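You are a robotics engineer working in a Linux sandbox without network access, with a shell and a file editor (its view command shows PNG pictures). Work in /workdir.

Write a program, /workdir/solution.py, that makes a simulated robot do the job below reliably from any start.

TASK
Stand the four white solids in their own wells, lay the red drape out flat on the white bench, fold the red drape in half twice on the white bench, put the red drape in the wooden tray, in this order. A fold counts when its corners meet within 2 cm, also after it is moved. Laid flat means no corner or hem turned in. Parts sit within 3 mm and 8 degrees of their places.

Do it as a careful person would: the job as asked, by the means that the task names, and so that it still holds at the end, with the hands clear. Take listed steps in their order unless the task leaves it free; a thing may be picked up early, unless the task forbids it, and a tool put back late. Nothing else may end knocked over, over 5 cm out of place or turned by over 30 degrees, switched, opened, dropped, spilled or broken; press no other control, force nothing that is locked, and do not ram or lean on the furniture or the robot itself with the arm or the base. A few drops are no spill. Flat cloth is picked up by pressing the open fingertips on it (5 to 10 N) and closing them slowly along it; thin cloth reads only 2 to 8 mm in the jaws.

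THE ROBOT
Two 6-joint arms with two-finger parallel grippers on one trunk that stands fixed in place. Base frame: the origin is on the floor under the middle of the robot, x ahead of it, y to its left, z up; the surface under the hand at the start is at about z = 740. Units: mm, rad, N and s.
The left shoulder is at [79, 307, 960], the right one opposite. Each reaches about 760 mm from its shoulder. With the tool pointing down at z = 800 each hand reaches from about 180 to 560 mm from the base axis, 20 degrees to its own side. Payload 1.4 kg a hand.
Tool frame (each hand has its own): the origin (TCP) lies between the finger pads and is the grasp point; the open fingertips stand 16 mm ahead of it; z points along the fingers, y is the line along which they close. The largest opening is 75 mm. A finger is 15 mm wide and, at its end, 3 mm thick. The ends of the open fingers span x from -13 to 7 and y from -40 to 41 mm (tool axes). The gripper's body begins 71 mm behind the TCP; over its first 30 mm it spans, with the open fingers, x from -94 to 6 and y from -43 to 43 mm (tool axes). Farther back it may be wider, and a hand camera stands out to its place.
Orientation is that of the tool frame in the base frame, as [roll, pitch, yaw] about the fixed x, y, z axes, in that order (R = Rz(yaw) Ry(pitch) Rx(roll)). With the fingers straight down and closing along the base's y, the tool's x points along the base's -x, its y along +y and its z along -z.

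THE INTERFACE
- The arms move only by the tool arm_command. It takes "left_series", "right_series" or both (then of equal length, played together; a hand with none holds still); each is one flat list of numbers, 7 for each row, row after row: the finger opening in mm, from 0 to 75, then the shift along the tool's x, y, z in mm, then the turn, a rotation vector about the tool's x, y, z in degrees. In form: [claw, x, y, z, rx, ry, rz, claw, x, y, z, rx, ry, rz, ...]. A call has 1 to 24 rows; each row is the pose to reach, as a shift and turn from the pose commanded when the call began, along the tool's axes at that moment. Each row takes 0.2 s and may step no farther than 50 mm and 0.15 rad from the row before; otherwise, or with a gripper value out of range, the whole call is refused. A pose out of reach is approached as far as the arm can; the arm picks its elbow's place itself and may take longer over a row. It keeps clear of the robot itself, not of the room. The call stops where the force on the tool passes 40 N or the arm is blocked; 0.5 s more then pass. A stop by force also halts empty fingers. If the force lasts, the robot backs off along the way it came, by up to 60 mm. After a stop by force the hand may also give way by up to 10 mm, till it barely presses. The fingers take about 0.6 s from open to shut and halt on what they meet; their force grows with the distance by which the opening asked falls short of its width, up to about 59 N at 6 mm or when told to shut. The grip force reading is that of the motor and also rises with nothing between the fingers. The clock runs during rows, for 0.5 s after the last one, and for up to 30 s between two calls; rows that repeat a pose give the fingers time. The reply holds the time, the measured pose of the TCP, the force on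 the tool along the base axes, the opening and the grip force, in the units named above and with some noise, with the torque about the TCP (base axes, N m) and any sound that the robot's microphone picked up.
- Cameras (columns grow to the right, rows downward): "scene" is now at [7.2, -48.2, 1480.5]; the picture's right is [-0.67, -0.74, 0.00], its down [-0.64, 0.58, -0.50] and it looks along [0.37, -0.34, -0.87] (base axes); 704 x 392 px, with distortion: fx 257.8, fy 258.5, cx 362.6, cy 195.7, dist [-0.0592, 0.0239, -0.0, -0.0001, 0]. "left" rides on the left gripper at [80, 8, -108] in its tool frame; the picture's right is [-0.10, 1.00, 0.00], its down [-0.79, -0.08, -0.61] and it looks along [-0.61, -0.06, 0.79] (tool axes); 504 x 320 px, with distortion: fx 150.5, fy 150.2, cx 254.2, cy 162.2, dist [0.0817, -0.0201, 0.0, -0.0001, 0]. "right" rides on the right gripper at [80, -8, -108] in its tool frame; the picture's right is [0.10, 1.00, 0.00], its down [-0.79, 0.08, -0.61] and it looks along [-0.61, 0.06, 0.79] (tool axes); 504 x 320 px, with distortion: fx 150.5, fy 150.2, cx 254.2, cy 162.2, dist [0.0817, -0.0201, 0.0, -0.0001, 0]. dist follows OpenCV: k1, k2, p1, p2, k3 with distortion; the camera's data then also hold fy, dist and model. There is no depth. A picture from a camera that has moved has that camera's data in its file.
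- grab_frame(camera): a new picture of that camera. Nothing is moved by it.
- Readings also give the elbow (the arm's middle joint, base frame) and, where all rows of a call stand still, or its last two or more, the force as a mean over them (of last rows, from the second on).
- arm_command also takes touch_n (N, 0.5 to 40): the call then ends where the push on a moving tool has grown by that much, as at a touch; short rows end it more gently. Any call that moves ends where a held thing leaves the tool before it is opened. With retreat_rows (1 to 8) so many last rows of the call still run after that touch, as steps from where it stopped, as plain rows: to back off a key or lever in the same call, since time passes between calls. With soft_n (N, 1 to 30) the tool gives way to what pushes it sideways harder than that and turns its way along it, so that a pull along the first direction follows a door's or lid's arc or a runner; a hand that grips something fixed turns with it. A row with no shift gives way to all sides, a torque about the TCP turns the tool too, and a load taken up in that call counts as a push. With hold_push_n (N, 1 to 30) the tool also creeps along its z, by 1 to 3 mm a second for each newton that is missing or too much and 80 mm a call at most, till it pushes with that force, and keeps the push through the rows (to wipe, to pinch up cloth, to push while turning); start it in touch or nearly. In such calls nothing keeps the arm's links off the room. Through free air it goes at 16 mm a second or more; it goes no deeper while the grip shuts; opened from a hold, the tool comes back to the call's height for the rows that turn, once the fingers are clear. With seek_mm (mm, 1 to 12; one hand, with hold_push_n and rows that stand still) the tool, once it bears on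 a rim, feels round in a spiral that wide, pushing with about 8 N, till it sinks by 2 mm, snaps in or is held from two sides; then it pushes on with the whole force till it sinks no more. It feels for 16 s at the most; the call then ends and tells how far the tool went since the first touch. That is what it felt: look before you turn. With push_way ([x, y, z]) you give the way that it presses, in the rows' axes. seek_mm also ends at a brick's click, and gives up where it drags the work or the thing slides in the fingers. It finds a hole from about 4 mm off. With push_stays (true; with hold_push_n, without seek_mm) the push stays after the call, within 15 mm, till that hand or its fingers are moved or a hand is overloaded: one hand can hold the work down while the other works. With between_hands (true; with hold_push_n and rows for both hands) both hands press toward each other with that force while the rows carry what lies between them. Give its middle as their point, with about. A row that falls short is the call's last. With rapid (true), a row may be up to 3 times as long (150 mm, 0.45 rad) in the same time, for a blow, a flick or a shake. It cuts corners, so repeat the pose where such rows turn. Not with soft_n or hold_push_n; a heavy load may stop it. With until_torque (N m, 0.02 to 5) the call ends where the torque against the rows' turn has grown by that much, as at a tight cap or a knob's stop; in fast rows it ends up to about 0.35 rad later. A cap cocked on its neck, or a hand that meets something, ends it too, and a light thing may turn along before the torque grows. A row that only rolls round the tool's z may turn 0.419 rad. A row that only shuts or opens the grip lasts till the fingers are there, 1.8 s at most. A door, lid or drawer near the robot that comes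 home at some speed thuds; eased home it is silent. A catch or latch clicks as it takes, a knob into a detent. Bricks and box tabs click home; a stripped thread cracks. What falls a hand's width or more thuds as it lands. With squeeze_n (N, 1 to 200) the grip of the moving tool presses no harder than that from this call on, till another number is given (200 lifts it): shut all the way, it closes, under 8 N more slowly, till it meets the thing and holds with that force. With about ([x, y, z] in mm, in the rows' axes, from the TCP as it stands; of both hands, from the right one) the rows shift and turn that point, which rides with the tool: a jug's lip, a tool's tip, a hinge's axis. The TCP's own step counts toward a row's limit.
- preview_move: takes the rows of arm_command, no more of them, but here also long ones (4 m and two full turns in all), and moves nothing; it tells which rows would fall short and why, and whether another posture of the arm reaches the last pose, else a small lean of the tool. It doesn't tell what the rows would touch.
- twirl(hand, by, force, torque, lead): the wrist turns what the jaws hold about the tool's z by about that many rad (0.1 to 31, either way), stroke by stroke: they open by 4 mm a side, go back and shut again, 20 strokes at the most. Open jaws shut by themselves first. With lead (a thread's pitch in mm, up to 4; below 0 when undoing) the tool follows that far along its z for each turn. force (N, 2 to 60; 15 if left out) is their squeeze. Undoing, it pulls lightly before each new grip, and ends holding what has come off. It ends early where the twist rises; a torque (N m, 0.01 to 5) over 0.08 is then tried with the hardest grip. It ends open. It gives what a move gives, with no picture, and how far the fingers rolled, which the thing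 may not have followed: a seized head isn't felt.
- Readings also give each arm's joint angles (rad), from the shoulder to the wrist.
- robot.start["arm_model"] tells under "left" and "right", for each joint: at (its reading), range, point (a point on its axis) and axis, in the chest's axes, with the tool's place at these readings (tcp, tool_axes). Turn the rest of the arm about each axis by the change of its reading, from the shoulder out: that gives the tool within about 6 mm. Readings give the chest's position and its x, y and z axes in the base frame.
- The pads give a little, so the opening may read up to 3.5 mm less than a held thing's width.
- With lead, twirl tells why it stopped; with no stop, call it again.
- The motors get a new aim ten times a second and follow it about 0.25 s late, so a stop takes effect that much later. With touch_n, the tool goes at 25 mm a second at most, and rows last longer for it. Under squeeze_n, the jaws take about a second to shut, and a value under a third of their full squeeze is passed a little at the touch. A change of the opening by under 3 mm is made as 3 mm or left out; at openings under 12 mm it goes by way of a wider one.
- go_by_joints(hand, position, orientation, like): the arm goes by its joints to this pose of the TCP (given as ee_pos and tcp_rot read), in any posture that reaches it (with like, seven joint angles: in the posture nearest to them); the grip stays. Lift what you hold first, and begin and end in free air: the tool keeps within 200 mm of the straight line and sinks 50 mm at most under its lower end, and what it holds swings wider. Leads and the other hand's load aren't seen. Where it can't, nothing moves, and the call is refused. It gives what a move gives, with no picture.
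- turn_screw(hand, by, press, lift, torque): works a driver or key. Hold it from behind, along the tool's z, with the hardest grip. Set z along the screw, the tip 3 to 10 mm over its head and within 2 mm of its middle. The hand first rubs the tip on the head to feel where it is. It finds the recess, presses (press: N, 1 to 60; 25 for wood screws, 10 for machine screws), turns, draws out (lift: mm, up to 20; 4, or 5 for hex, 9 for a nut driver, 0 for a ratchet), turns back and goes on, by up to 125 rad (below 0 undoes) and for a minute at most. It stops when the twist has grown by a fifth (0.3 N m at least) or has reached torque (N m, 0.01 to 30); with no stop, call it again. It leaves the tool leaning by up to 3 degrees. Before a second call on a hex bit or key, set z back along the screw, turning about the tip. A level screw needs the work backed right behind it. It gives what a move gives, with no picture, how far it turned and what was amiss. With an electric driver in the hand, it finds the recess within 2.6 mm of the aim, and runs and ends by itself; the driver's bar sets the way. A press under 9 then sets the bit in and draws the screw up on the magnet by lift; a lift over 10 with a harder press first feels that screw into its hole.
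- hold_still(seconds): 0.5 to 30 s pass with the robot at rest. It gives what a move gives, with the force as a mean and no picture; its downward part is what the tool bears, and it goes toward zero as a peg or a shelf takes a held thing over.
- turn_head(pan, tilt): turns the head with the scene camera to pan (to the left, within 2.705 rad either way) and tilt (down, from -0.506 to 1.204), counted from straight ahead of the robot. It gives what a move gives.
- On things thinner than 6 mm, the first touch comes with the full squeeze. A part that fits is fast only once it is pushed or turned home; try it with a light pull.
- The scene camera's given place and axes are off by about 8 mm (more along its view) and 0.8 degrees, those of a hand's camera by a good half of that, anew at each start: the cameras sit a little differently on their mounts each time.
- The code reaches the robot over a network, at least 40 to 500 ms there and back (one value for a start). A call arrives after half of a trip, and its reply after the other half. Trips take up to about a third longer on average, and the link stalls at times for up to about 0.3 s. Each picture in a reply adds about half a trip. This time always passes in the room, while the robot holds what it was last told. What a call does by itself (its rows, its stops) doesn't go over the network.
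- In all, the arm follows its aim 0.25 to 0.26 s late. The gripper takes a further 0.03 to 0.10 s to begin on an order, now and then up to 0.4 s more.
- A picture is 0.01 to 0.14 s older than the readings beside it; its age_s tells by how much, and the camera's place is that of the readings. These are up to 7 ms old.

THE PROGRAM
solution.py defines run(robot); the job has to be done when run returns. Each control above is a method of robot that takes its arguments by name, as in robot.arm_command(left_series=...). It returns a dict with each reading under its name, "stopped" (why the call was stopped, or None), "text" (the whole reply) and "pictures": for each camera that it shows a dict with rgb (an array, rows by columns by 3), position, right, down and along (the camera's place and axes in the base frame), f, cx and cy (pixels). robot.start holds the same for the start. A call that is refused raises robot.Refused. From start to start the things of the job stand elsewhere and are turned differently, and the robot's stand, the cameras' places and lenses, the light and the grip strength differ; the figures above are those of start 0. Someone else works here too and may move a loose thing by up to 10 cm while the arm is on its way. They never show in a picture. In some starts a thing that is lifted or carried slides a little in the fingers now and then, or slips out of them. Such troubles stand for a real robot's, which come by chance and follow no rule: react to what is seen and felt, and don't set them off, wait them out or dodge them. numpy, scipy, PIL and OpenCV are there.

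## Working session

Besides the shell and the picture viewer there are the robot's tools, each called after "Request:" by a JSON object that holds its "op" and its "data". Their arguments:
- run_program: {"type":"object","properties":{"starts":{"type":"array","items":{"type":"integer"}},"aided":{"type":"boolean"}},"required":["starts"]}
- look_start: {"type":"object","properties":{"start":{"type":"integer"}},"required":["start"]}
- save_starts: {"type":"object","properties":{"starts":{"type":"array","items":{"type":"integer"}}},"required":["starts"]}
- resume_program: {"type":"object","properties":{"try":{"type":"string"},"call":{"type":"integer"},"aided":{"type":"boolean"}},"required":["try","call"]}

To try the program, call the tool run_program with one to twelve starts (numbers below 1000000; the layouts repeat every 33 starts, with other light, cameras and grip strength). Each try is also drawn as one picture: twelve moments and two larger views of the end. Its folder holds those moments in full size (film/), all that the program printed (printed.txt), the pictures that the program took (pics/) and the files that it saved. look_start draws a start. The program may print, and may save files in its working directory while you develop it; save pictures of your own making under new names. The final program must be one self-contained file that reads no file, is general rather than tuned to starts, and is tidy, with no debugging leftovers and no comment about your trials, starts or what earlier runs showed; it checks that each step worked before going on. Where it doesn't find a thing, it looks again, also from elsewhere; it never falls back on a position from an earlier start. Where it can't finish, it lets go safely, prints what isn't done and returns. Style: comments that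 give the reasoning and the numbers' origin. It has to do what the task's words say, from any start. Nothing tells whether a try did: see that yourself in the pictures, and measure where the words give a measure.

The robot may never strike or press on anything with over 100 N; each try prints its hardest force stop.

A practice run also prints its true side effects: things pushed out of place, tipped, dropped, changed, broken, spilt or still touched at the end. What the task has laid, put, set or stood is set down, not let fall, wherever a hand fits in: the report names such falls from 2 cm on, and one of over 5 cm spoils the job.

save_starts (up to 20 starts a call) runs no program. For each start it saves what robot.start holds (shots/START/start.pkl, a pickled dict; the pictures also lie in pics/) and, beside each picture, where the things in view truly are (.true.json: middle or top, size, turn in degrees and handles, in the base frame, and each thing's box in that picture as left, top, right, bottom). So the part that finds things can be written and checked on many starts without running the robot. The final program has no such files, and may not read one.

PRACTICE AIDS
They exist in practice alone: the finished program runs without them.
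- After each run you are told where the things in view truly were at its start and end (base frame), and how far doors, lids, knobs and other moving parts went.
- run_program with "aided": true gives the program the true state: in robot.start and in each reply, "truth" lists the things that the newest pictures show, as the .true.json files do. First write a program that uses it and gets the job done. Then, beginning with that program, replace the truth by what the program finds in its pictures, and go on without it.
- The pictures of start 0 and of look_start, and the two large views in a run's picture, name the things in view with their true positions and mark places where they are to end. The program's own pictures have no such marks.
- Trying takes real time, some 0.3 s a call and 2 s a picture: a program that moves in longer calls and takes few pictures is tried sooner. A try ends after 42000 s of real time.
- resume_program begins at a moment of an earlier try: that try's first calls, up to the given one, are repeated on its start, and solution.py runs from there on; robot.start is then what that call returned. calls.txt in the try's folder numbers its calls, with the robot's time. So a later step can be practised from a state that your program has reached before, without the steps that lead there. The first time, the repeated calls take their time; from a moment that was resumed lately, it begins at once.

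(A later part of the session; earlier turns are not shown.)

View /workdir/runs/168_start207/film.png

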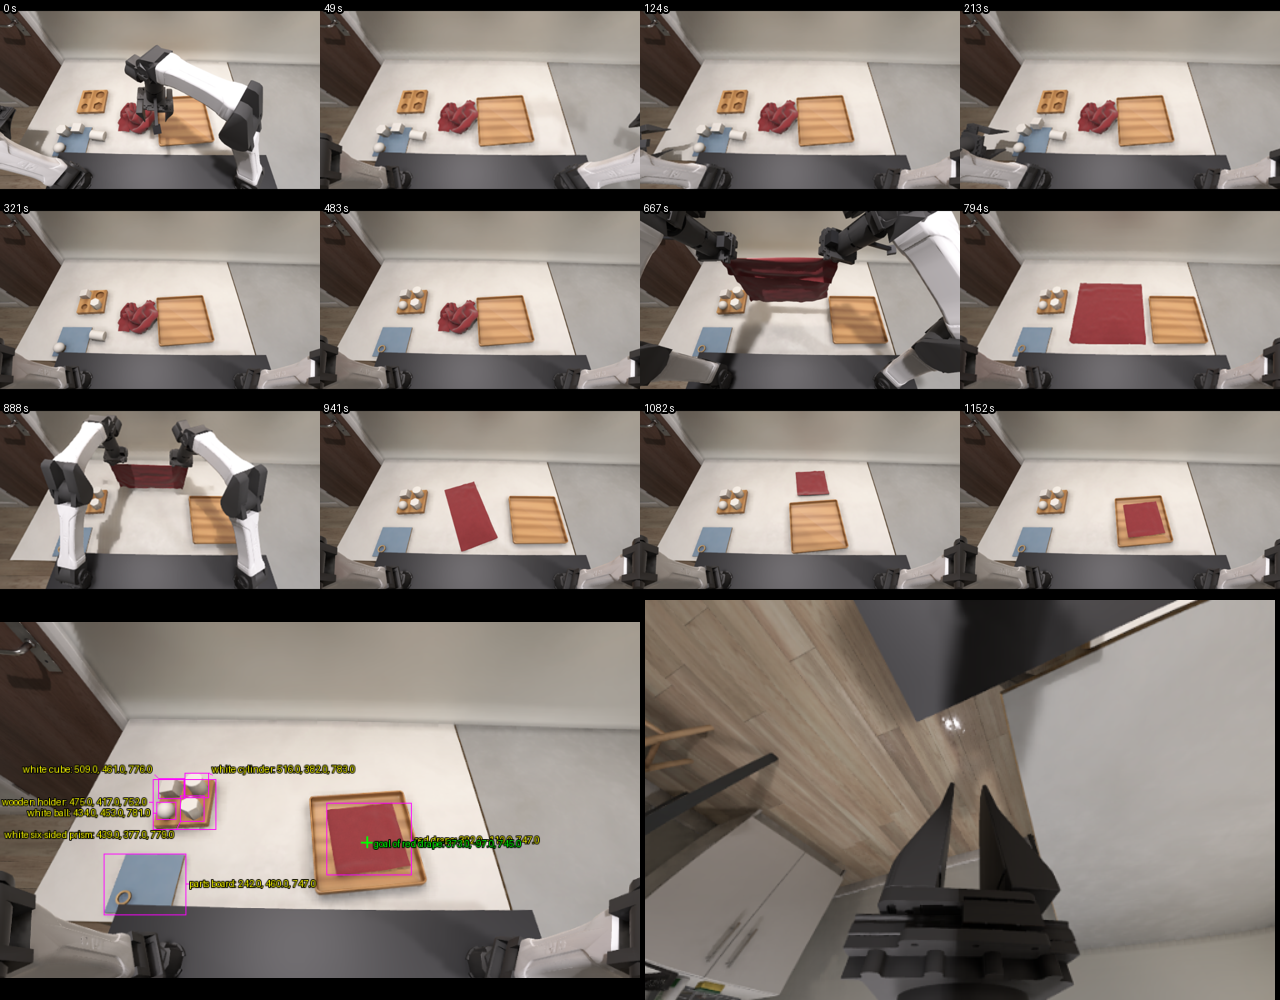

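View /workdir/runs/168_start202/film.png

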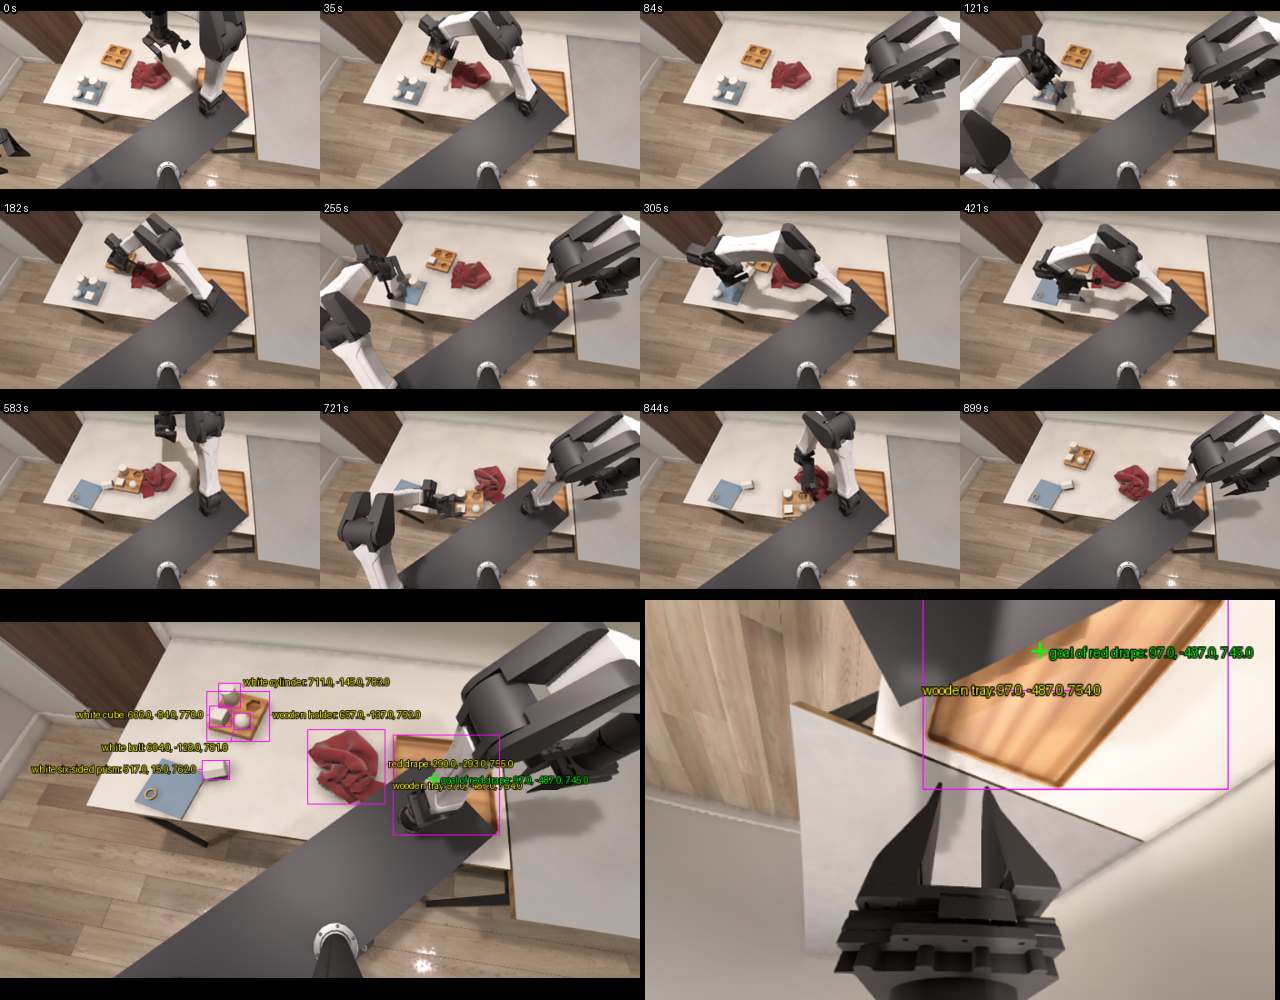

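View /workdir/runs/168_start210/film.png

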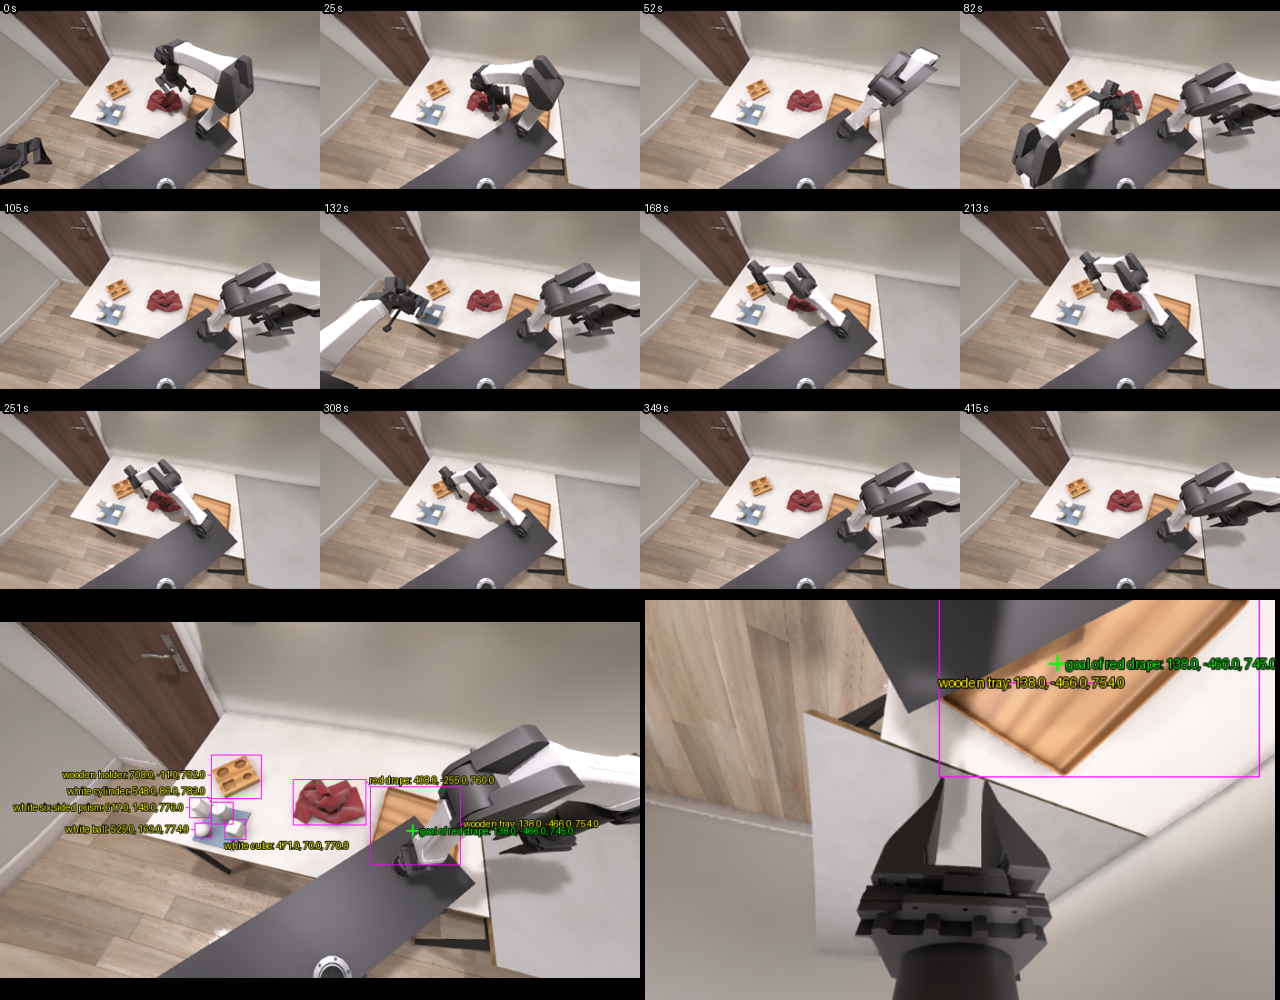

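```bash
cd /workdir; cat src/50_cell.py
```

```text
# ------------------------------------------------------------------- survey

LEANS = sorted(np.radians(np.arange(-55, 56, 5)), key=abs)
EASY = 0.25  # the least ease at which a grip is tried


def find_bench(views, middle, yaws):
    """The bench's top, searched for round a guess of its middle."""
    cells = np.mgrid[-90:91:5, -210:211:5, 0:1].reshape(3, -1).T
    best = -np.inf, None
    for yaw in yaws:
        bench, shifts = BENCH.at(at_height(middle, BENCH.p[2]), rz(yaw)), cells @ rz(yaw).T
        scores = solid_score(bench, views, shifts=shifts, blur=1.2)
        if scores.max() > best[0]:
            best = scores.max(), bench.at(bench.p + shifts[scores.argmax()])
    return fit_solid(best[1], views, spread=(15, 15, 0, 0, 0, 0.05), reaches=(2, 2))


def find_furnishing(view):
    """The holder, the tray and the board in a scene view; None for what it doesn't show."""
    wood, bare = (from_above(view, m, HOLDER.p[2]) for m in (view.wood, view.white & (view.grey > 0.45)))
    holder, holder_seen = find_square(HOLDER, wood - bare, bare - 2 * wood)
    wood[holder.gap(MAP + holder.p * UP) < 30] = 0
    tray, tray_seen = find_square(TRAY, wood - bare / 2, -wood)
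    blue = from_above(view, view.blue, BOARD.p[2])
    board, board_seen = find_square(BOARD, blue, -blue)
    # The robot may hide most of the tray, and the solids half of the board.
    return (holder if holder_seen > 0.5 else None, tray if tray_seen > 0.04 else None,
            board if board_seen > 0.15 else None)


def find_heap(view):
    """A box round the drape, as an obstacle; None if the view doesn't show it."""
    red = np.uint8(from_above(view, view.red, BENCH_Z + 15) > 0.5)
    count, labels, stats, _ = cv2.connectedComponentsWithStats(cv2.morphologyEx(red, cv2.MORPH_OPEN, disc(3)))
    if count < 2:
        return None
    cells = MAP[labels == 1 + stats[1:, cv2.CC_STAT_AREA].argmax()]
    middle, (across, length), angle = cv2.minAreaRect(cells[:, :2].copy())
    # Its skirts are low, so the box is a little smaller than its outline.
    box = Prism("drape", 4, 0.85 * across, 65.0, top=65.0, length=0.85 * length)
    return box.at(at_height(middle, box.rest_z), rz(np.radians(angle)))


def room_round(thing, others):
    """The least gap, seen from above, between a thing and the others; below zero where they overlap."""
    def beyond(a, b):
        return (((b.place(b.corners) - a.p) @ a.R @ a.faces.T).min(0) - a.depths).max()

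    return min(max(beyond(thing, other), beyond(other, thing)) for other in others)


def spread_out(arm, poses, count):
    """So many of the poses, as unlike in their joint angles as can be, in a short order."""
    joints = np.array([arm.joints(*pose) for pose in poses]).reshape(-1, 6)
    weighted = joints * [1.5, 1, 1, 1, 1, 0.7]
    chosen = [0][:len(poses)]
    while len(chosen) < min(count, len(poses)):
        chosen.append(norm(weighted[:, None] - weighted[chosen]).min(1).argmax())
    return [poses[i] for i in sorted(chosen, key=lambda i: joints[i, 5], reverse=arm.aim[5] > 0)]


class Handle:
    """A grip on the holder or the tray: the fingertips' place and the hand's yaw in the thing's axes."""

    def __init__(self, point, yaw, width):
        self.point, self.yaw, self.width, self.opening = point, yaw, width, width + 24

    def pose(self, thing, lean):
        R = tool_turn(thing.yaw + self.yaw, lean)
        return thing.place(self.point) - TIP * R[2, 2] * UP, R


class Cell(Rig):
    """The robot with its cameras, and what it knows of the bench."""

    def __init__(self, robot):
        super().__init__(robot)
        self.cameras = {arm: Camera(arm.hand, robot.start, arm) for arm in self.arms}
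        self.cameras[None] = Camera("scene", robot.start)
        self.holder = self.tray = self.board = self.bench = self.heap = None
        self.solids, self.seated, self.vacated = {}, set(), []
        self.homes = {}  # where the things stood that have been shifted out of the way
        self.first_glance = None
        self.chance = np.random.default_rng(0)

    def look(self, arm=None):
        """A view from an arm's hand, or from the head."""
        camera = self.cameras[arm]
        return View(camera, self.robot.grab_frame(camera=camera.name)["pictures"][camera.name])

    def wall_gap(self, centres, radii):
        """Clearance of balls from the bench's back edge, where the wall is."""
        return (self.bench.across / 2 - (centres - self.bench.p) @ self.bench.R[:, 0] - radii).min()

    def edge_gap(self, points):
        """How far points lie inside the bench's outline."""
        return (self.bench.depths - (points - self.bench.p) @ self.bench.R @ self.bench.faces.T).min(-1)

    def nearest_arm(self, p):
        return min(self.arms, key=lambda arm: norm(p - arm.shoulder))

    def obstacles(self, but=None):
        things = [self.holder, self.tray, self.board, self.heap, *self.solids.values()]
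        return [thing for thing in things if thing and (not but or thing.name != but.name)]

    def ease(self, arm, p, R, balls, obstacles):
        """The least margin of a pose and of the way up from it: 0 for none, near 1 for ample."""
        if R[2, 2] > -0.4 or norm(p - arm.shoulder) > 780:
            return -9.0
        margin = arm.leeway(p, R) / 0.2
        if margin > 0:
            centres, radii = p + balls[:, :3] @ R.T, balls[:, 3]
            # The farther back on the hand, the less exactly its place is known.
            ample = 6 + 0.08 * norm(balls[:, :3])
            margin = min(1.0, margin, arm.leeway(p + LIFT * UP, R) / 0.2, self.wall_gap(centres, radii) / 40,
                         ((centres[:, 2] - BENCH_Z - radii) / ample).min())
            for thing in obstacles:
                gap = ((thing.gap(centres) - radii) / ample).min()
                margin = min(margin, 0.8 + gap / 5 if thing is self.heap else gap)  # the drape may be brushed
        # Of equals, take an upright hand with its wrist little rolled.
        return margin - 0.3 * (1 + R[2, 2]) - 0.02 * abs(arm.joints(p, R)[5])

    def viewpoints(self, arm, target, nearest, count):
        """Poses in free air that show target above the fingertips, from as near as the arm gets."""
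        azimuth, poses = heading(target - arm.shoulder), []
        for distance in np.linspace(nearest, 480, 1500):
            lean, slant, roll, aside, more = self.chance.uniform(
                [-0.15, -0.45, -1.5, -0.2, 0], [0.75, 0.45, 1.5, 0.2, 70])
            R = rz(azimuth) @ ry(-lean) @ rx(slant) @ tool_turn(roll)
            p = target - R @ ((distance + more) * unit([-0.29, aside, 1]) + self.cameras[arm].mount[0])
            centres, radii = p + OPEN_HAND[:, :3] @ R.T, OPEN_HAND[:, 3]
            if ((centres[:, 2] - radii).min() > CLEAR_Z and self.wall_gap(centres, radii) > 90
                    and arm.leeway(p, R) > 0.1):
                poses.append((p, R))
                if len(poses) == 5 * count:
                    break
        return spread_out(arm, poses, count)

    def inspect(self, arm, target, nearest, count):
        """Views of target from several sides."""
        views = []
        self.park([other for other in self.arms if other is not arm])
        for pose in self.viewpoints(arm, target, nearest, count):
            try:
                self.travel(arm, *pose, claw=OPEN, rest=3)
            except Stopped as trouble:
                print(f"Looking from where the {arm.hand} arm stopped: {trouble}")
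            views.append(self.look(arm))
        return views

    def overview(self):
        """Scene views, with the head turned if need be, till holder, tray and board are found."""
        pan, tilt = self.robot.start["head pan, tilt"]
        views, things = [], [None] * 3
        for turn in (0.0, 0.45, -0.45):
            if turn:
                self.note(self.robot.turn_head(pan=pan + turn, tilt=tilt))
            views.append(self.look())
            things = [old or new for old, new in zip(things, find_furnishing(views[-1]))]
            if all(things):
                self.holder, self.tray, self.board = things
                return views
        raise Failed("the holder, the tray and the parts board are not all to be seen")

    def survey(self):
        """Find the furnishing and calibrate the cameras and arms on it."""
        self.park(self.arms)
        views = self.overview()
        self.holder = with_wells_turned_right(self.holder, views)
        # The board and the tray stand toward the bench's two ends, along its front.
        back = heading(self.board.p - self.tray.p) - np.pi / 2
        self.bench = find_bench(views, (self.board.p + self.tray.p) / 2 + 190 * level(back),
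                                back + np.radians(np.arange(-22, 22)))
        for arm in self.arms:
            arm.wall = self.bench.R[:, 0], self.bench.R[:, 0] @ self.bench.p + self.bench.across / 2
        for arm in (self.right, self.left):
            targets = sorted([(self.holder.p, 230), (self.tray.p, 340)],
                             key=lambda target: norm(target[0] - arm.shoulder))
            for target, count in zip(targets, (5, 4)):
                views += self.inspect(arm, *target, count)
        calibrate(views, [self.holder, self.tray])
        self.bench = find_bench(views, self.bench.p, self.bench.yaw + np.radians([-1, 0, 1]))
        self.first_glance = self.glance()

    def refind(self, thing, view, hiding=()):
        """Take the holder's or the tray's pose from a view, if that shows it."""
        seated = [self.solids[name] for name in self.seated]
        found = refind_wood(thing, view, seated + list(hiding))
        if found:
            self.note_moved(thing, found)
        return bool(found)

    def note_moved(self, thing, to):
        for name in self.seated if thing is self.holder else ():
            self.solids[name] = self.solids[name].within(thing.p, thing.R).carried_by(to.p, to.R)
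        thing.p, thing.R = to.p, to.R

    def glance(self):
        """A view from the head with the arms out of the way; notes what has been moved."""
        self.park(self.arms)
        view = self.look()
        for arm in self.arms:
            view.mask_arm(arm)
        self.heap = find_heap(view)
        for thing in (self.holder, self.tray):
            found = refind_wood(thing, view, [self.solids[name] for name in self.seated])
            if found and norm(found.p - thing.p) > 12:
                self.note_moved(thing, found)
        return view

    def neighbours(self, thing):
        """What stays where it is when the holder or the tray is shifted."""
        return [other for other in self.obstacles(but=thing) if thing.gap(at_height(other.p, thing.p[2])) > 0]

    def handles(self, thing):
        """Where the holder or the tray can be gripped, in its own axes: fingertip place, yaw, width."""
        sides = np.arange(4) * np.pi / 2
        if thing is self.tray:
            walls = [(rz(side) @ [along, 137, -2], side, 5.0) for side in sides for along in range(-105, 106, 35)]
        else:
            # The wall between an empty well and the outside, or a seated solid that can't turn in its well.
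            walls = [(centre + rz(side) @ [0, 29, -10], side, 16.0)
                     for name, (centre, _) in WELLS.items() if name not in self.seated
                     for side in sides if centre @ rz(side)[:, 1] > 0]
            walls += [(WELLS[shape.name][0] + 10 * UP, yaw, shape.across)
                      for shape in (CUBE, HEXAGON) if shape.name in self.seated
                      for yaw in np.arange(shape.sides // 2) * 2 * np.pi / shape.sides]
        return [Handle(point, yaw + flip, width) for point, yaw, width in walls for flip in (0, np.pi)]

    def shift_plan(self, thing, goal):
        """The ease, arm, handle and lean of the easiest way to slide the holder or the tray to goal."""
        best, fixed = (-np.inf,), self.neighbours(thing)
        for arm, handle in itertools.product(self.arms, self.handles(thing)):
            balls = hand_balls(handle.opening)
            balls = balls[balls[:, 2] < 0]  # the fingertips go into the thing
            near = [other for other in self.obstacles() if other is thing or other.gap(thing.place(handle.point)) > 0]
            lever = norm(np.cross(thing.R @ handle.point, unit(goal.p - thing.p)))
            for lean in LEANS:
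                ease = np.inf
                for body, obstacles in ((thing, near), (goal, fixed), (goal.at((thing.p + goal.p) / 2), fixed)):
                    if ease > best[0]:
                        ease = min(ease, self.ease(arm, *handle.pose(body, lean), balls, obstacles) - lever / 600)
                best = max(best, (ease, arm, handle, lean), key=first)
        return best

    def shift(self, thing, goal, least=-0.1):
        """Slide the holder or the tray along the bench to goal, by a grip with at least that ease."""
        self.homes.setdefault(thing.name, thing.at(thing.p))
        # Far out, the soft arm cannot make small corrections, so less is asked with each try.
        for within in (12, 16, 24, 32, 38):
            if norm(thing.p - goal.p) < within and abs(wrap(thing.yaw - goal.yaw)) < 0.15:
                return
            ease, arm, handle, lean = self.shift_plan(thing, goal)
            print("shift", thing.name, (goal.p - thing.p)[:2], round(np.degrees(wrap(goal.yaw - thing.yaw))), "%.2f" % ease, arm.hand, handle.point, handle.width, round(np.degrees(lean)), "call", SPY[0].calls)  # dev
            if ease < least:
                break
            try:
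                self.slide(thing, goal, arm, handle, lean)
            except Stopped as trouble:
                print(f"Shifting the {thing.name} was stopped: {trouble}")
                self.let_go([arm], handle.opening)
                self.glance()
        raise Failed(f"the {thing.name} could not be shifted")

    def slide(self, thing, goal, arm, handle, lean):
        """One try at shifting; it ends early if the thing is not where it was."""
        self.park([other for other in self.arms if other is not arm])
        self.travel(arm, *handle.pose(thing.raised(LIFT), lean), claw=handle.opening, rest=3)
        before = thing.p
        if not self.refind(thing, self.look(arm)) or norm(thing.p - before) > 20:
            self.refind(thing, self.glance())
            if norm(thing.p - before) > 12:
                return
            self.travel(arm, *handle.pose(thing.raised(LIFT), lean), rest=0)
        self.move(arm, *handle.pose(thing.raised(28), lean), step=15)
        self.settle([arm])
        self.move(arm, *handle.pose(thing, lean), step=6, rest=1)
        self.stay([arm], 4, claw=0.0)
        print("   width", arm.width)  # dev
        if abs(arm.width - handle.width) < 3 + 0.3 * handle.width:
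            held = thing.within(*arm.pose)
            self.move(arm, *handle.pose(goal.raised(1), lean), step=8)
            self.settle([arm], within=6)
            if arm.width > handle.width / 4:
                self.note_moved(thing, goal.at(at_height(held.carried_by(*arm.pose).p, thing.p[2])))
        self.let_go([arm], handle.opening - 8)
        if not self.refind(thing, self.look(arm)):
            self.refind(thing, self.glance())
```

```bash
cd /workdir; cat src/60_solids.py
```

```text
# --------------------------------------------------------- seating the solids

SOLIDS = [CUBE, HEXAGON, CYLINDER, BALL]  # the round ones last: they leave the fingers most choice
PAD = np.array([-2.0, 0.0, 5.0])  # the point between the pads that is put on a solid's axis
WELL_DEPTH = 16.0
BALL_SINKS = 24.0 - np.sqrt(24.0 ** 2 - 17.0 ** 2)  # it rests on its well's rim
DIP = np.radians(12)  # a tilt that lets a corner of the foot some 5 mm into the well


def grip_pose(solid, lean):
    """The tool's pose with the pads on a ball's middle or on the upper half of a prism."""
    R = solid.R @ tool_turn(0, lean)
    rise = 0.0 if solid.name == BALL.name else 0.22 * solid.height
    return solid.place(rise * UP) - R @ PAD, R


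def seated_pose(shape, holder):
    sinks = BALL_SINKS if shape.name == BALL.name else WELL_DEPTH
    return shape.at(holder.place(WELLS[shape.name][0] + (shape.height / 2 - sinks) * UP), holder.R)


def askew(seat, views, others):
    """Fits of a solid that has one side of its foot in its well and leans out of it."""
    for way, tilt in itertools.product(np.arange(8) * np.pi / 4, (0.4, 0.85)):
        R = turn_matrix(tilt * level(way)) @ seat.R
        middle = seat.p + 0.5 * seat.height * (R[:, 2] - UP) + 0.45 * seat.across * np.sin(tilt) * UP
        yield fit_solid(seat.at(middle, R), views, others, (6, 6, 4, 0.2, 0.2, 0.2), (7, 5, 4, 3, 2, 2))


def holds(arm, solid):
    return arm.claw == 0 and -5 < arm.width - solid.across < 1.5


class Seating:
    """The first step: each solid into its well."""

    def __init__(self, cell):
        self.cell = cell
        self.faint = set()  # the names of the solids that a hand's camera has missed although they were there
        self.relayed = set()

    def run(self):
        cell = self.cell
        self.locate(SOLIDS, [cell.board.p], 190)
        # Beyond 660 mm a well takes a lean so flat that the hand's camera meets the bench.
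        beyond = norm((cell.holder.p - cell.nearest_arm(cell.holder.p).shoulder)[:2]) + 54 - 660
        if beyond > 0:
            self.fetch_holder(np.clip(beyond + 15, 25, 70))
        self.finish()

    def finish(self):
        """Go on till every solid is seen to sit in its well."""
        cell = self.cell
        for _ in range(20):
            if len(cell.seated) == len(SOLIDS):
                self.check()
                if len(cell.seated) == len(SOLIDS):
                    return
            self.next_move()
        raise Failed("the solids would not all go into their wells")

    def others(self, *solids):
        """What may hide a part of these solids."""
        names = [solid.name for solid in solids]
        return [other for other in (self.cell.holder, *self.cell.solids.values()) if other.name not in names]

    def locate(self, shapes, places, radius):
        """Look for solids round one place after the other, then at the likeliest one from new sides."""
        cell, views, found = self.cell, [[] for _ in places], [[(0.0, None)] for _ in places]

        def weakest(i):
            return min(map(first, found[i]))

        for visit in range(len(places) + 2):
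            i = visit if visit < len(places) else max(range(len(places)), key=weakest)
            views[i] += cell.inspect(cell.nearest_arm(places[i]), at_height(places[i], BENCH_Z + 35), 260, 5)
            floors = [0.0, HOLDER.height] if len(shapes) == 1 and cell.holder.gap(places[i]) < radius else [0.0]
            if views[i]:
                found[i] = find_solids(shapes, views[i], places[i], radius, floors, self.others(*shapes))
                print("locate", places[i][:2], *["%.2f %s" % (s, (miss(b) or "")[9:]) for s, b in found[i]])  # dev
            # The more views agree, the less likely is a fit by chance.
            if weakest(i) > (0.45 if visit == i else 0.3):
                break
        best = max(range(len(places)), key=weakest)
        if weakest(best) < 0.2:
            raise Failed("a solid is nowhere to be seen")
        cell.solids.update({solid.name: solid for _, solid in found[best]})

    def search(self, solid, last_seen):
        """Find a solid again: where the bench looks changed from the head, or on the way that it went."""
        cell, way = self.cell, np.array([solid.p, last_seen + 1]) * [1, 1, 0]
        cell.seated.discard(solid.name)
        view = cell.glance()
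        ratio = np.log((view.grey + 0.05) / (cell.first_glance.grey + 0.05))
        changed = (abs(ratio - np.median(ratio)) > 0.08) & view.white & view.open & cell.first_glance.open
        change = cv2.GaussianBlur(from_above(view, changed, BENCH_Z + 15), (0, 0), 20 / MAP_STEP)
        change[cell.edge_gap(MAP) < 10] = 0
        for known in [other.p for other in self.others(solid, HOLDER)] + cell.vacated:
            change[norm((MAP - known)[..., :2]) < 55] = 0
        change /= 1 + (segment_distance(MAP, *way) / 200) ** 2
        places = []
        while change.max() > 0.08 and len(places) < 3:
            places.append(MAP[np.unravel_index(change.argmax(), change.shape)])
            print("search", solid.name, places[-1], "%.2f" % change.max())  # dev
            change[norm(MAP - places[-1]) < 120] = 0
        for place in np.linspace(*way, 5):
            places += [place] * all(norm(place - p) > 100 for p in places)
        places.sort(key=lambda place: segment_distance(place, *way) > 110)
        self.locate([solid], [at_height(p, BENCH_Z + 20) for p in places], 120)
        if norm(cell.solids[solid.name].p - solid.p) < 10:
            self.faint.add(solid.name)

    def easiest(self, arm, solid, lean, spare):
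        """Which of a solid's twins is the easiest to hold with that lean and spare opening."""
        cell, balls = self.cell, hand_balls(solid.across + spare)
        obstacles = cell.obstacles(but=solid)
        # Judged 3 mm higher: it does no harm if the fingertips touch down beside the solid.
        return max(((cell.ease(arm, *grip_pose(twin.raised(3), lean), balls, obstacles), twin)
                    for twin in solid.twins()), key=first)

    def plan(self, solid, goal):
        """The ease, arm, lean and twins of the easiest way to bring solid to goal in one grip."""
        plans = [(-np.inf,)]
        for arm in self.cell.arms:
            for lean in [0.0] if solid.name == BALL.name else LEANS:
                put, end = self.easiest(arm, goal, lean, 12)
                if put > max(plans, key=first)[0]:
                    take, start = self.easiest(arm, solid, lean, 22)
                    plans.append((min(take, put), arm, lean, start, end))
        return max(plans, key=first)

    def relay(self, solid, goal):
        """A plan that stands the solid on a free spot from where one grip gets it to goal."""
        cell, plans = self.cell, [(-np.inf,)]
        spots = (MAP[::14, ::14] + (BENCH_Z + 5) * UP).reshape(-1, 3)
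        room = np.min([thing.gap(spots) for thing in cell.obstacles()] + [cell.edge_gap(spots)], 0)
        spots = spots[(room > 60) & (spots[:, 0] > 240)]
        shoulders = [cell.nearest_arm(p).shoulder for p in (solid.p, goal.p)]
        strain = np.max([abs(norm(spots - shoulder) - 450) for shoulder in shoulders], 0)
        for spot in spots[np.argsort(strain)[:12]]:
            facing = heading(spot - shoulders[1]) + cell.chance.uniform(-0.4, 0.4)
            stand = solid.at(at_height(spot, BENCH_Z + solid.height / 2), rz(facing))
            ease, *way = self.plan(solid, stand)
            plans.append((min(ease, self.plan(stand, goal)[0]), *way))
            if plans[-1][0] > 3 * EASY:
                break
        return max(plans, key=first)

    def next_move(self):
        cell = self.cell
        waiting = [solid for solid in cell.solids.values() if solid.name not in cell.seated]
        for solid in waiting:
            goal = seated_pose(solid, cell.holder)
            ways = [(*self.plan(solid, goal), self.insert)]
            # A ball that is put down may roll away.
            if ways[0][0] < EASY or ways[0][0] < 2 * EASY and solid.name not in (BALL.name, *self.relayed):
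                ways.append((*self.relay(solid, goal), self.set_down))
                self.relayed.add(solid.name)
            ease, *way = max(ways, key=first)
            print(solid.name, way[-1].__name__, ["%.2f" % w[0] for w in ways], way[1:] and (way[0].hand, round(np.degrees(way[1]))), "call", SPY[0].calls)  # dev
            if ease > EASY:
                return self.transfer(*way)
        self.fetch_holder(40)

    def fetch_holder(self, distance):
        """Pull the holder toward the nearer arm, by the way that leaves it the most room."""
        cell = self.cell
        toward = heading(cell.nearest_arm(cell.holder.p).shoulder - cell.holder.p)
        goals = [cell.holder.at(cell.holder.p + distance / np.cos(aside) * level(toward + aside))
                 for aside in (0, -0.3, 0.3, -0.6, 0.6)]
        loose = [thing for thing in cell.obstacles(but=HOLDER) if thing.name not in cell.seated]
        cell.shift(cell.holder, max(goals, key=lambda goal: min(15, room_round(goal, loose))))

    def transfer(self, arm, lean, start, end, finish):
        """Move one solid; after a mishap, put it back or find out where it has got to."""
        cell, held = self.cell, None
        cell.park([other for other in cell.arms if other is not arm])
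        try:
            start, held = self.take(arm, start, lean)
            try:
                cell.move(arm, *grip_pose(start.raised(LIFT), lean), step=15, rest=0)
                finish(arm, held, end)
                cell.vacated.append(start.p)
            except Failed as trouble:
                if not holds(arm, held):
                    raise
                print(f"Putting the {start.name} back: {trouble}.")
                self.set_down(arm, held, start)
                cell.glance()
        except Failed as trouble:
            print(f"Looking for the {start.name} again: {trouble}.")
            last_seen = arm.pose[0] if held else start.p
            cell.let_go([arm], OPEN)
            self.search(start, last_seen)

    def take(self, arm, solid, lean):
        """Look at a solid again on the way down and grip it; gives its pose, and that in the hand."""
        cell, others, views = self.cell, self.others(solid), []
        cell.travel(arm, *grip_pose(solid.raised(LIFT), lean), claw=solid.across + 22, rest=3)
        for height in (35, 10):
            views.append(cell.look(arm))
            fit = fit_solid(solid, views, others, (5, 5, 1.5, 0, 0, 0.04))
            print("   look", solid.name, "%.2f" % solid_score(fit, views, others, unseen=0.6)[0], miss(fit))  # dev
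            if solid_score(fit, views, others, unseen=0.6)[0] > 0.3:
                solid = fit
            elif solid.name not in self.faint:
                raise Failed("it is not where it was seen")
            cell.move(arm, *grip_pose(solid.raised(height), lean), step=12, rest=3)
            if height == 10 and arm.pose[0][2] > arm.goal[0][2] + 8:
                raise Failed("a finger has landed on it")
            cell.settle([arm])
        cell.move(arm, *grip_pose(solid, lean), step=4, rest=1)
        cell.stay([arm], 4, claw=0.0)
        if not holds(arm, solid):
            raise Failed(f"the fingers read {arm.width:.0f} mm on it")
        held = solid.within(*arm.pose)
        # The pads have centred it and squared it up.
        return solid, held.at(held.p * [1, 0, 1], tool_turn(0, lean).T)

    def in_hand(self, arm, held):
        """A view from the hand, and the held solid's pose in the hand as that shows it.

        A solid slides downward, if at all. One view hardly tells a turn between the pads from
        a shift, least of all if it is end on, so a turn is believed only if it fits clearly better.
        """
        if not holds(arm, held):
            raise Failed("it has slipped out")
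        view = self.cell.look(arm)
        expected = held.carried_by(*view.tool)
        slides = -np.arange(0, 25.0)[:, None] * UP
        scores = solid_score(expected, [view], shifts=slides, blur=1.2) + 0.004 * slides[:, 2]
        slid = fit_solid(expected.at(expected.p + slides[scores.argmax()]), [view], (), (0.7, 0.7, 2, 0, 0, 0))
        fits = [(max(solid_score(slid, [view])[0] + 0.15, 0.62), slid)]
        for angle in np.radians([-30, -15, 0, 15, 30]):
            turned = held.at(held.p - PAD).carried_by(PAD, ry(angle)).carried_by(*view.tool)
            turned = fit_solid(turned, [view], (), (2, 0.3, 2, 0, 0.1, 0), (7, 5, 4, 3, 2, 2), view.tool[1])
            fits.append((solid_score(turned, [view])[0] - 0.12 * abs(angle) ** 0.3, turned))
        fit = max(fits, key=first)[1]
        print("   held", np.array([f[0] for f in fits]) * 10, fit.p - expected.p, miss(fit)); show(view, [fit, expected], "held")  # dev
        return view, fit.within(*view.tool)

    def set_down(self, arm, held, goal):
        cell = self.cell
        cell.travel(arm, *held.carrier(goal.raised(LIFT)), CLEAR_Z + 10, rest=3)
        _, held = self.in_hand(arm, held)
        cell.move(arm, *held.carrier(goal.raised(12)), step=15)
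        cell.move(arm, *held.carrier(goal), step=3, push=-2 * UP)
        cell.solids[held.name] = goal.at(at_height(held.carried_by(*arm.pose).p, goal.p[2]))
        cell.let_go([arm], held.across + 14)

    def insert(self, arm, held, goal):
        """Bring the held solid over its well, look at both, put it in and check that it has sunk."""
        cell, seat, height = self.cell, goal.within(self.cell.holder.p, self.cell.holder.R), LIFT
        for _ in range(10):
            if cell.ease(arm, *held.carrier(goal.raised(15)), hand_balls(held.across), self.others(held)) < 0:
                raise Failed("its well is out of reach now")
            pose = held.carrier(goal.raised(height))
            cell.play({arm: arm.swing(*pose, CLEAR_Z + 10) if height == LIFT else arm.line(*pose, 15)}, rest=3)
            view, held = self.in_hand(arm, held)
            if not cell.refind(cell.holder, view, [held.carried_by(*view.tool)]) and height == LIFT:
                cell.glance()
                cell.travel(arm, *pose, CLEAR_Z + 10, rest=0)
            old, goal = goal, seat.carried_by(cell.holder.p, cell.holder.R)
            if norm(goal.p - old.p) > 15:
                height = LIFT
            elif height == LIFT:
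                height = WELL_DEPTH + 25
            else:
                self.lower_into_well(arm, held, goal)
                off = held.carried_by(*arm.pose).p - goal.p
                print("   down", off, arm.force)  # dev
                if off[2] < 7 and norm(off[:2]) < 9:
                    cell.solids[held.name] = goal
                    cell.seated.add(held.name)
                    return cell.let_go([arm], held.across + 14)
                height = LIFT
        raise Failed("it does not go into its well")

    def lower_into_well(self, arm, held, goal):
        """Dip a corner of the foot into the well, slide it to the well's corner and stand it up.

        The well's walls then guide the soft wrist, which can't be aimed to the 1 mm they leave.
        """
        cell = self.cell
        obstacles, balls = cell.obstacles(but=held), hand_balls(held.across)

        def tipped(way, beyond, height, tilt):
            """The tool's pose with the foot's corner at way so far beyond and above the well's."""
            R = turn_matrix(tilt * np.cross(UP, unit(goal.R @ way))) @ goal.R
            foot = way - held.height / 2 * UP
            corner = goal.place(foot + beyond * unit(way)) + (WELL_DEPTH + height) * UP
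            return held.carrier(goal.at(corner - R @ foot, R))

        if held.name == BALL.name:
            cell.move(arm, *held.carrier(goal.raised(12)), step=6)
            cell.settle([arm])
        else:
            way = max(held.corners[:held.sides] * [1, 1, 0],
                      key=lambda way: cell.ease(arm, *tipped(way, 0, -5, DIP), balls, obstacles)
                      + cell.chance.uniform(0, 0.1))
            cell.move(arm, *tipped(way, -9, 9, DIP), step=12)
            cell.settle([arm])
            for *stage, side_push in ((-8, -5, DIP, 0), (5, -9, DIP, 1), (3, -WELL_DEPTH, 0, 1)):
                cell.play({arm: arm.line(*tipped(way, *stage), step=8, rows=5)}, rest=0,
                          push=side_push * unit(goal.R @ way) - 1.5 * UP)
        cell.play({arm: arm.line(*held.carrier(goal), rows=4)}, push=-2 * UP)

    def check(self):
        """Look at the filled holder; a solid that doesn't sit in its well is taken up again."""
        cell = self.cell
        views = cell.inspect(cell.nearest_arm(cell.holder.p), cell.holder.p + 30 * UP, 230, 4)
        holder = fit_solid(cell.holder, views, self.others(HOLDER), (5, 5, 2, 0, 0, 0.05), edges=wood_edges)
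        for solid in self.others(HOLDER):
            seat, others = seated_pose(solid, holder), self.others(solid)
            tilt = 0.0 if solid.name == BALL.name else 0.1
            fit = fit_solid(seat, views, others, (3, 3, 3, tilt, tilt, 0))
            print("check", solid.name, "%.2f" % solid_score(fit, views, others, unseen=0.6)[0], fit.p - seat.p, miss(fit))  # dev
            if (solid_score(fit, views, others, unseen=0.6)[0] < 0.2 or norm(fit.p - seat.p) > 6
                    or fit.R[2, 2] < np.cos(np.radians(6))):
                print(f"The {solid.name} does not sit in its well.")
                cell.seated.discard(solid.name)
                cell.solids[solid.name] = max([fit, *askew(seat, views, others)],
                                              key=lambda fit: solid_score(fit, views, others)[0])
```

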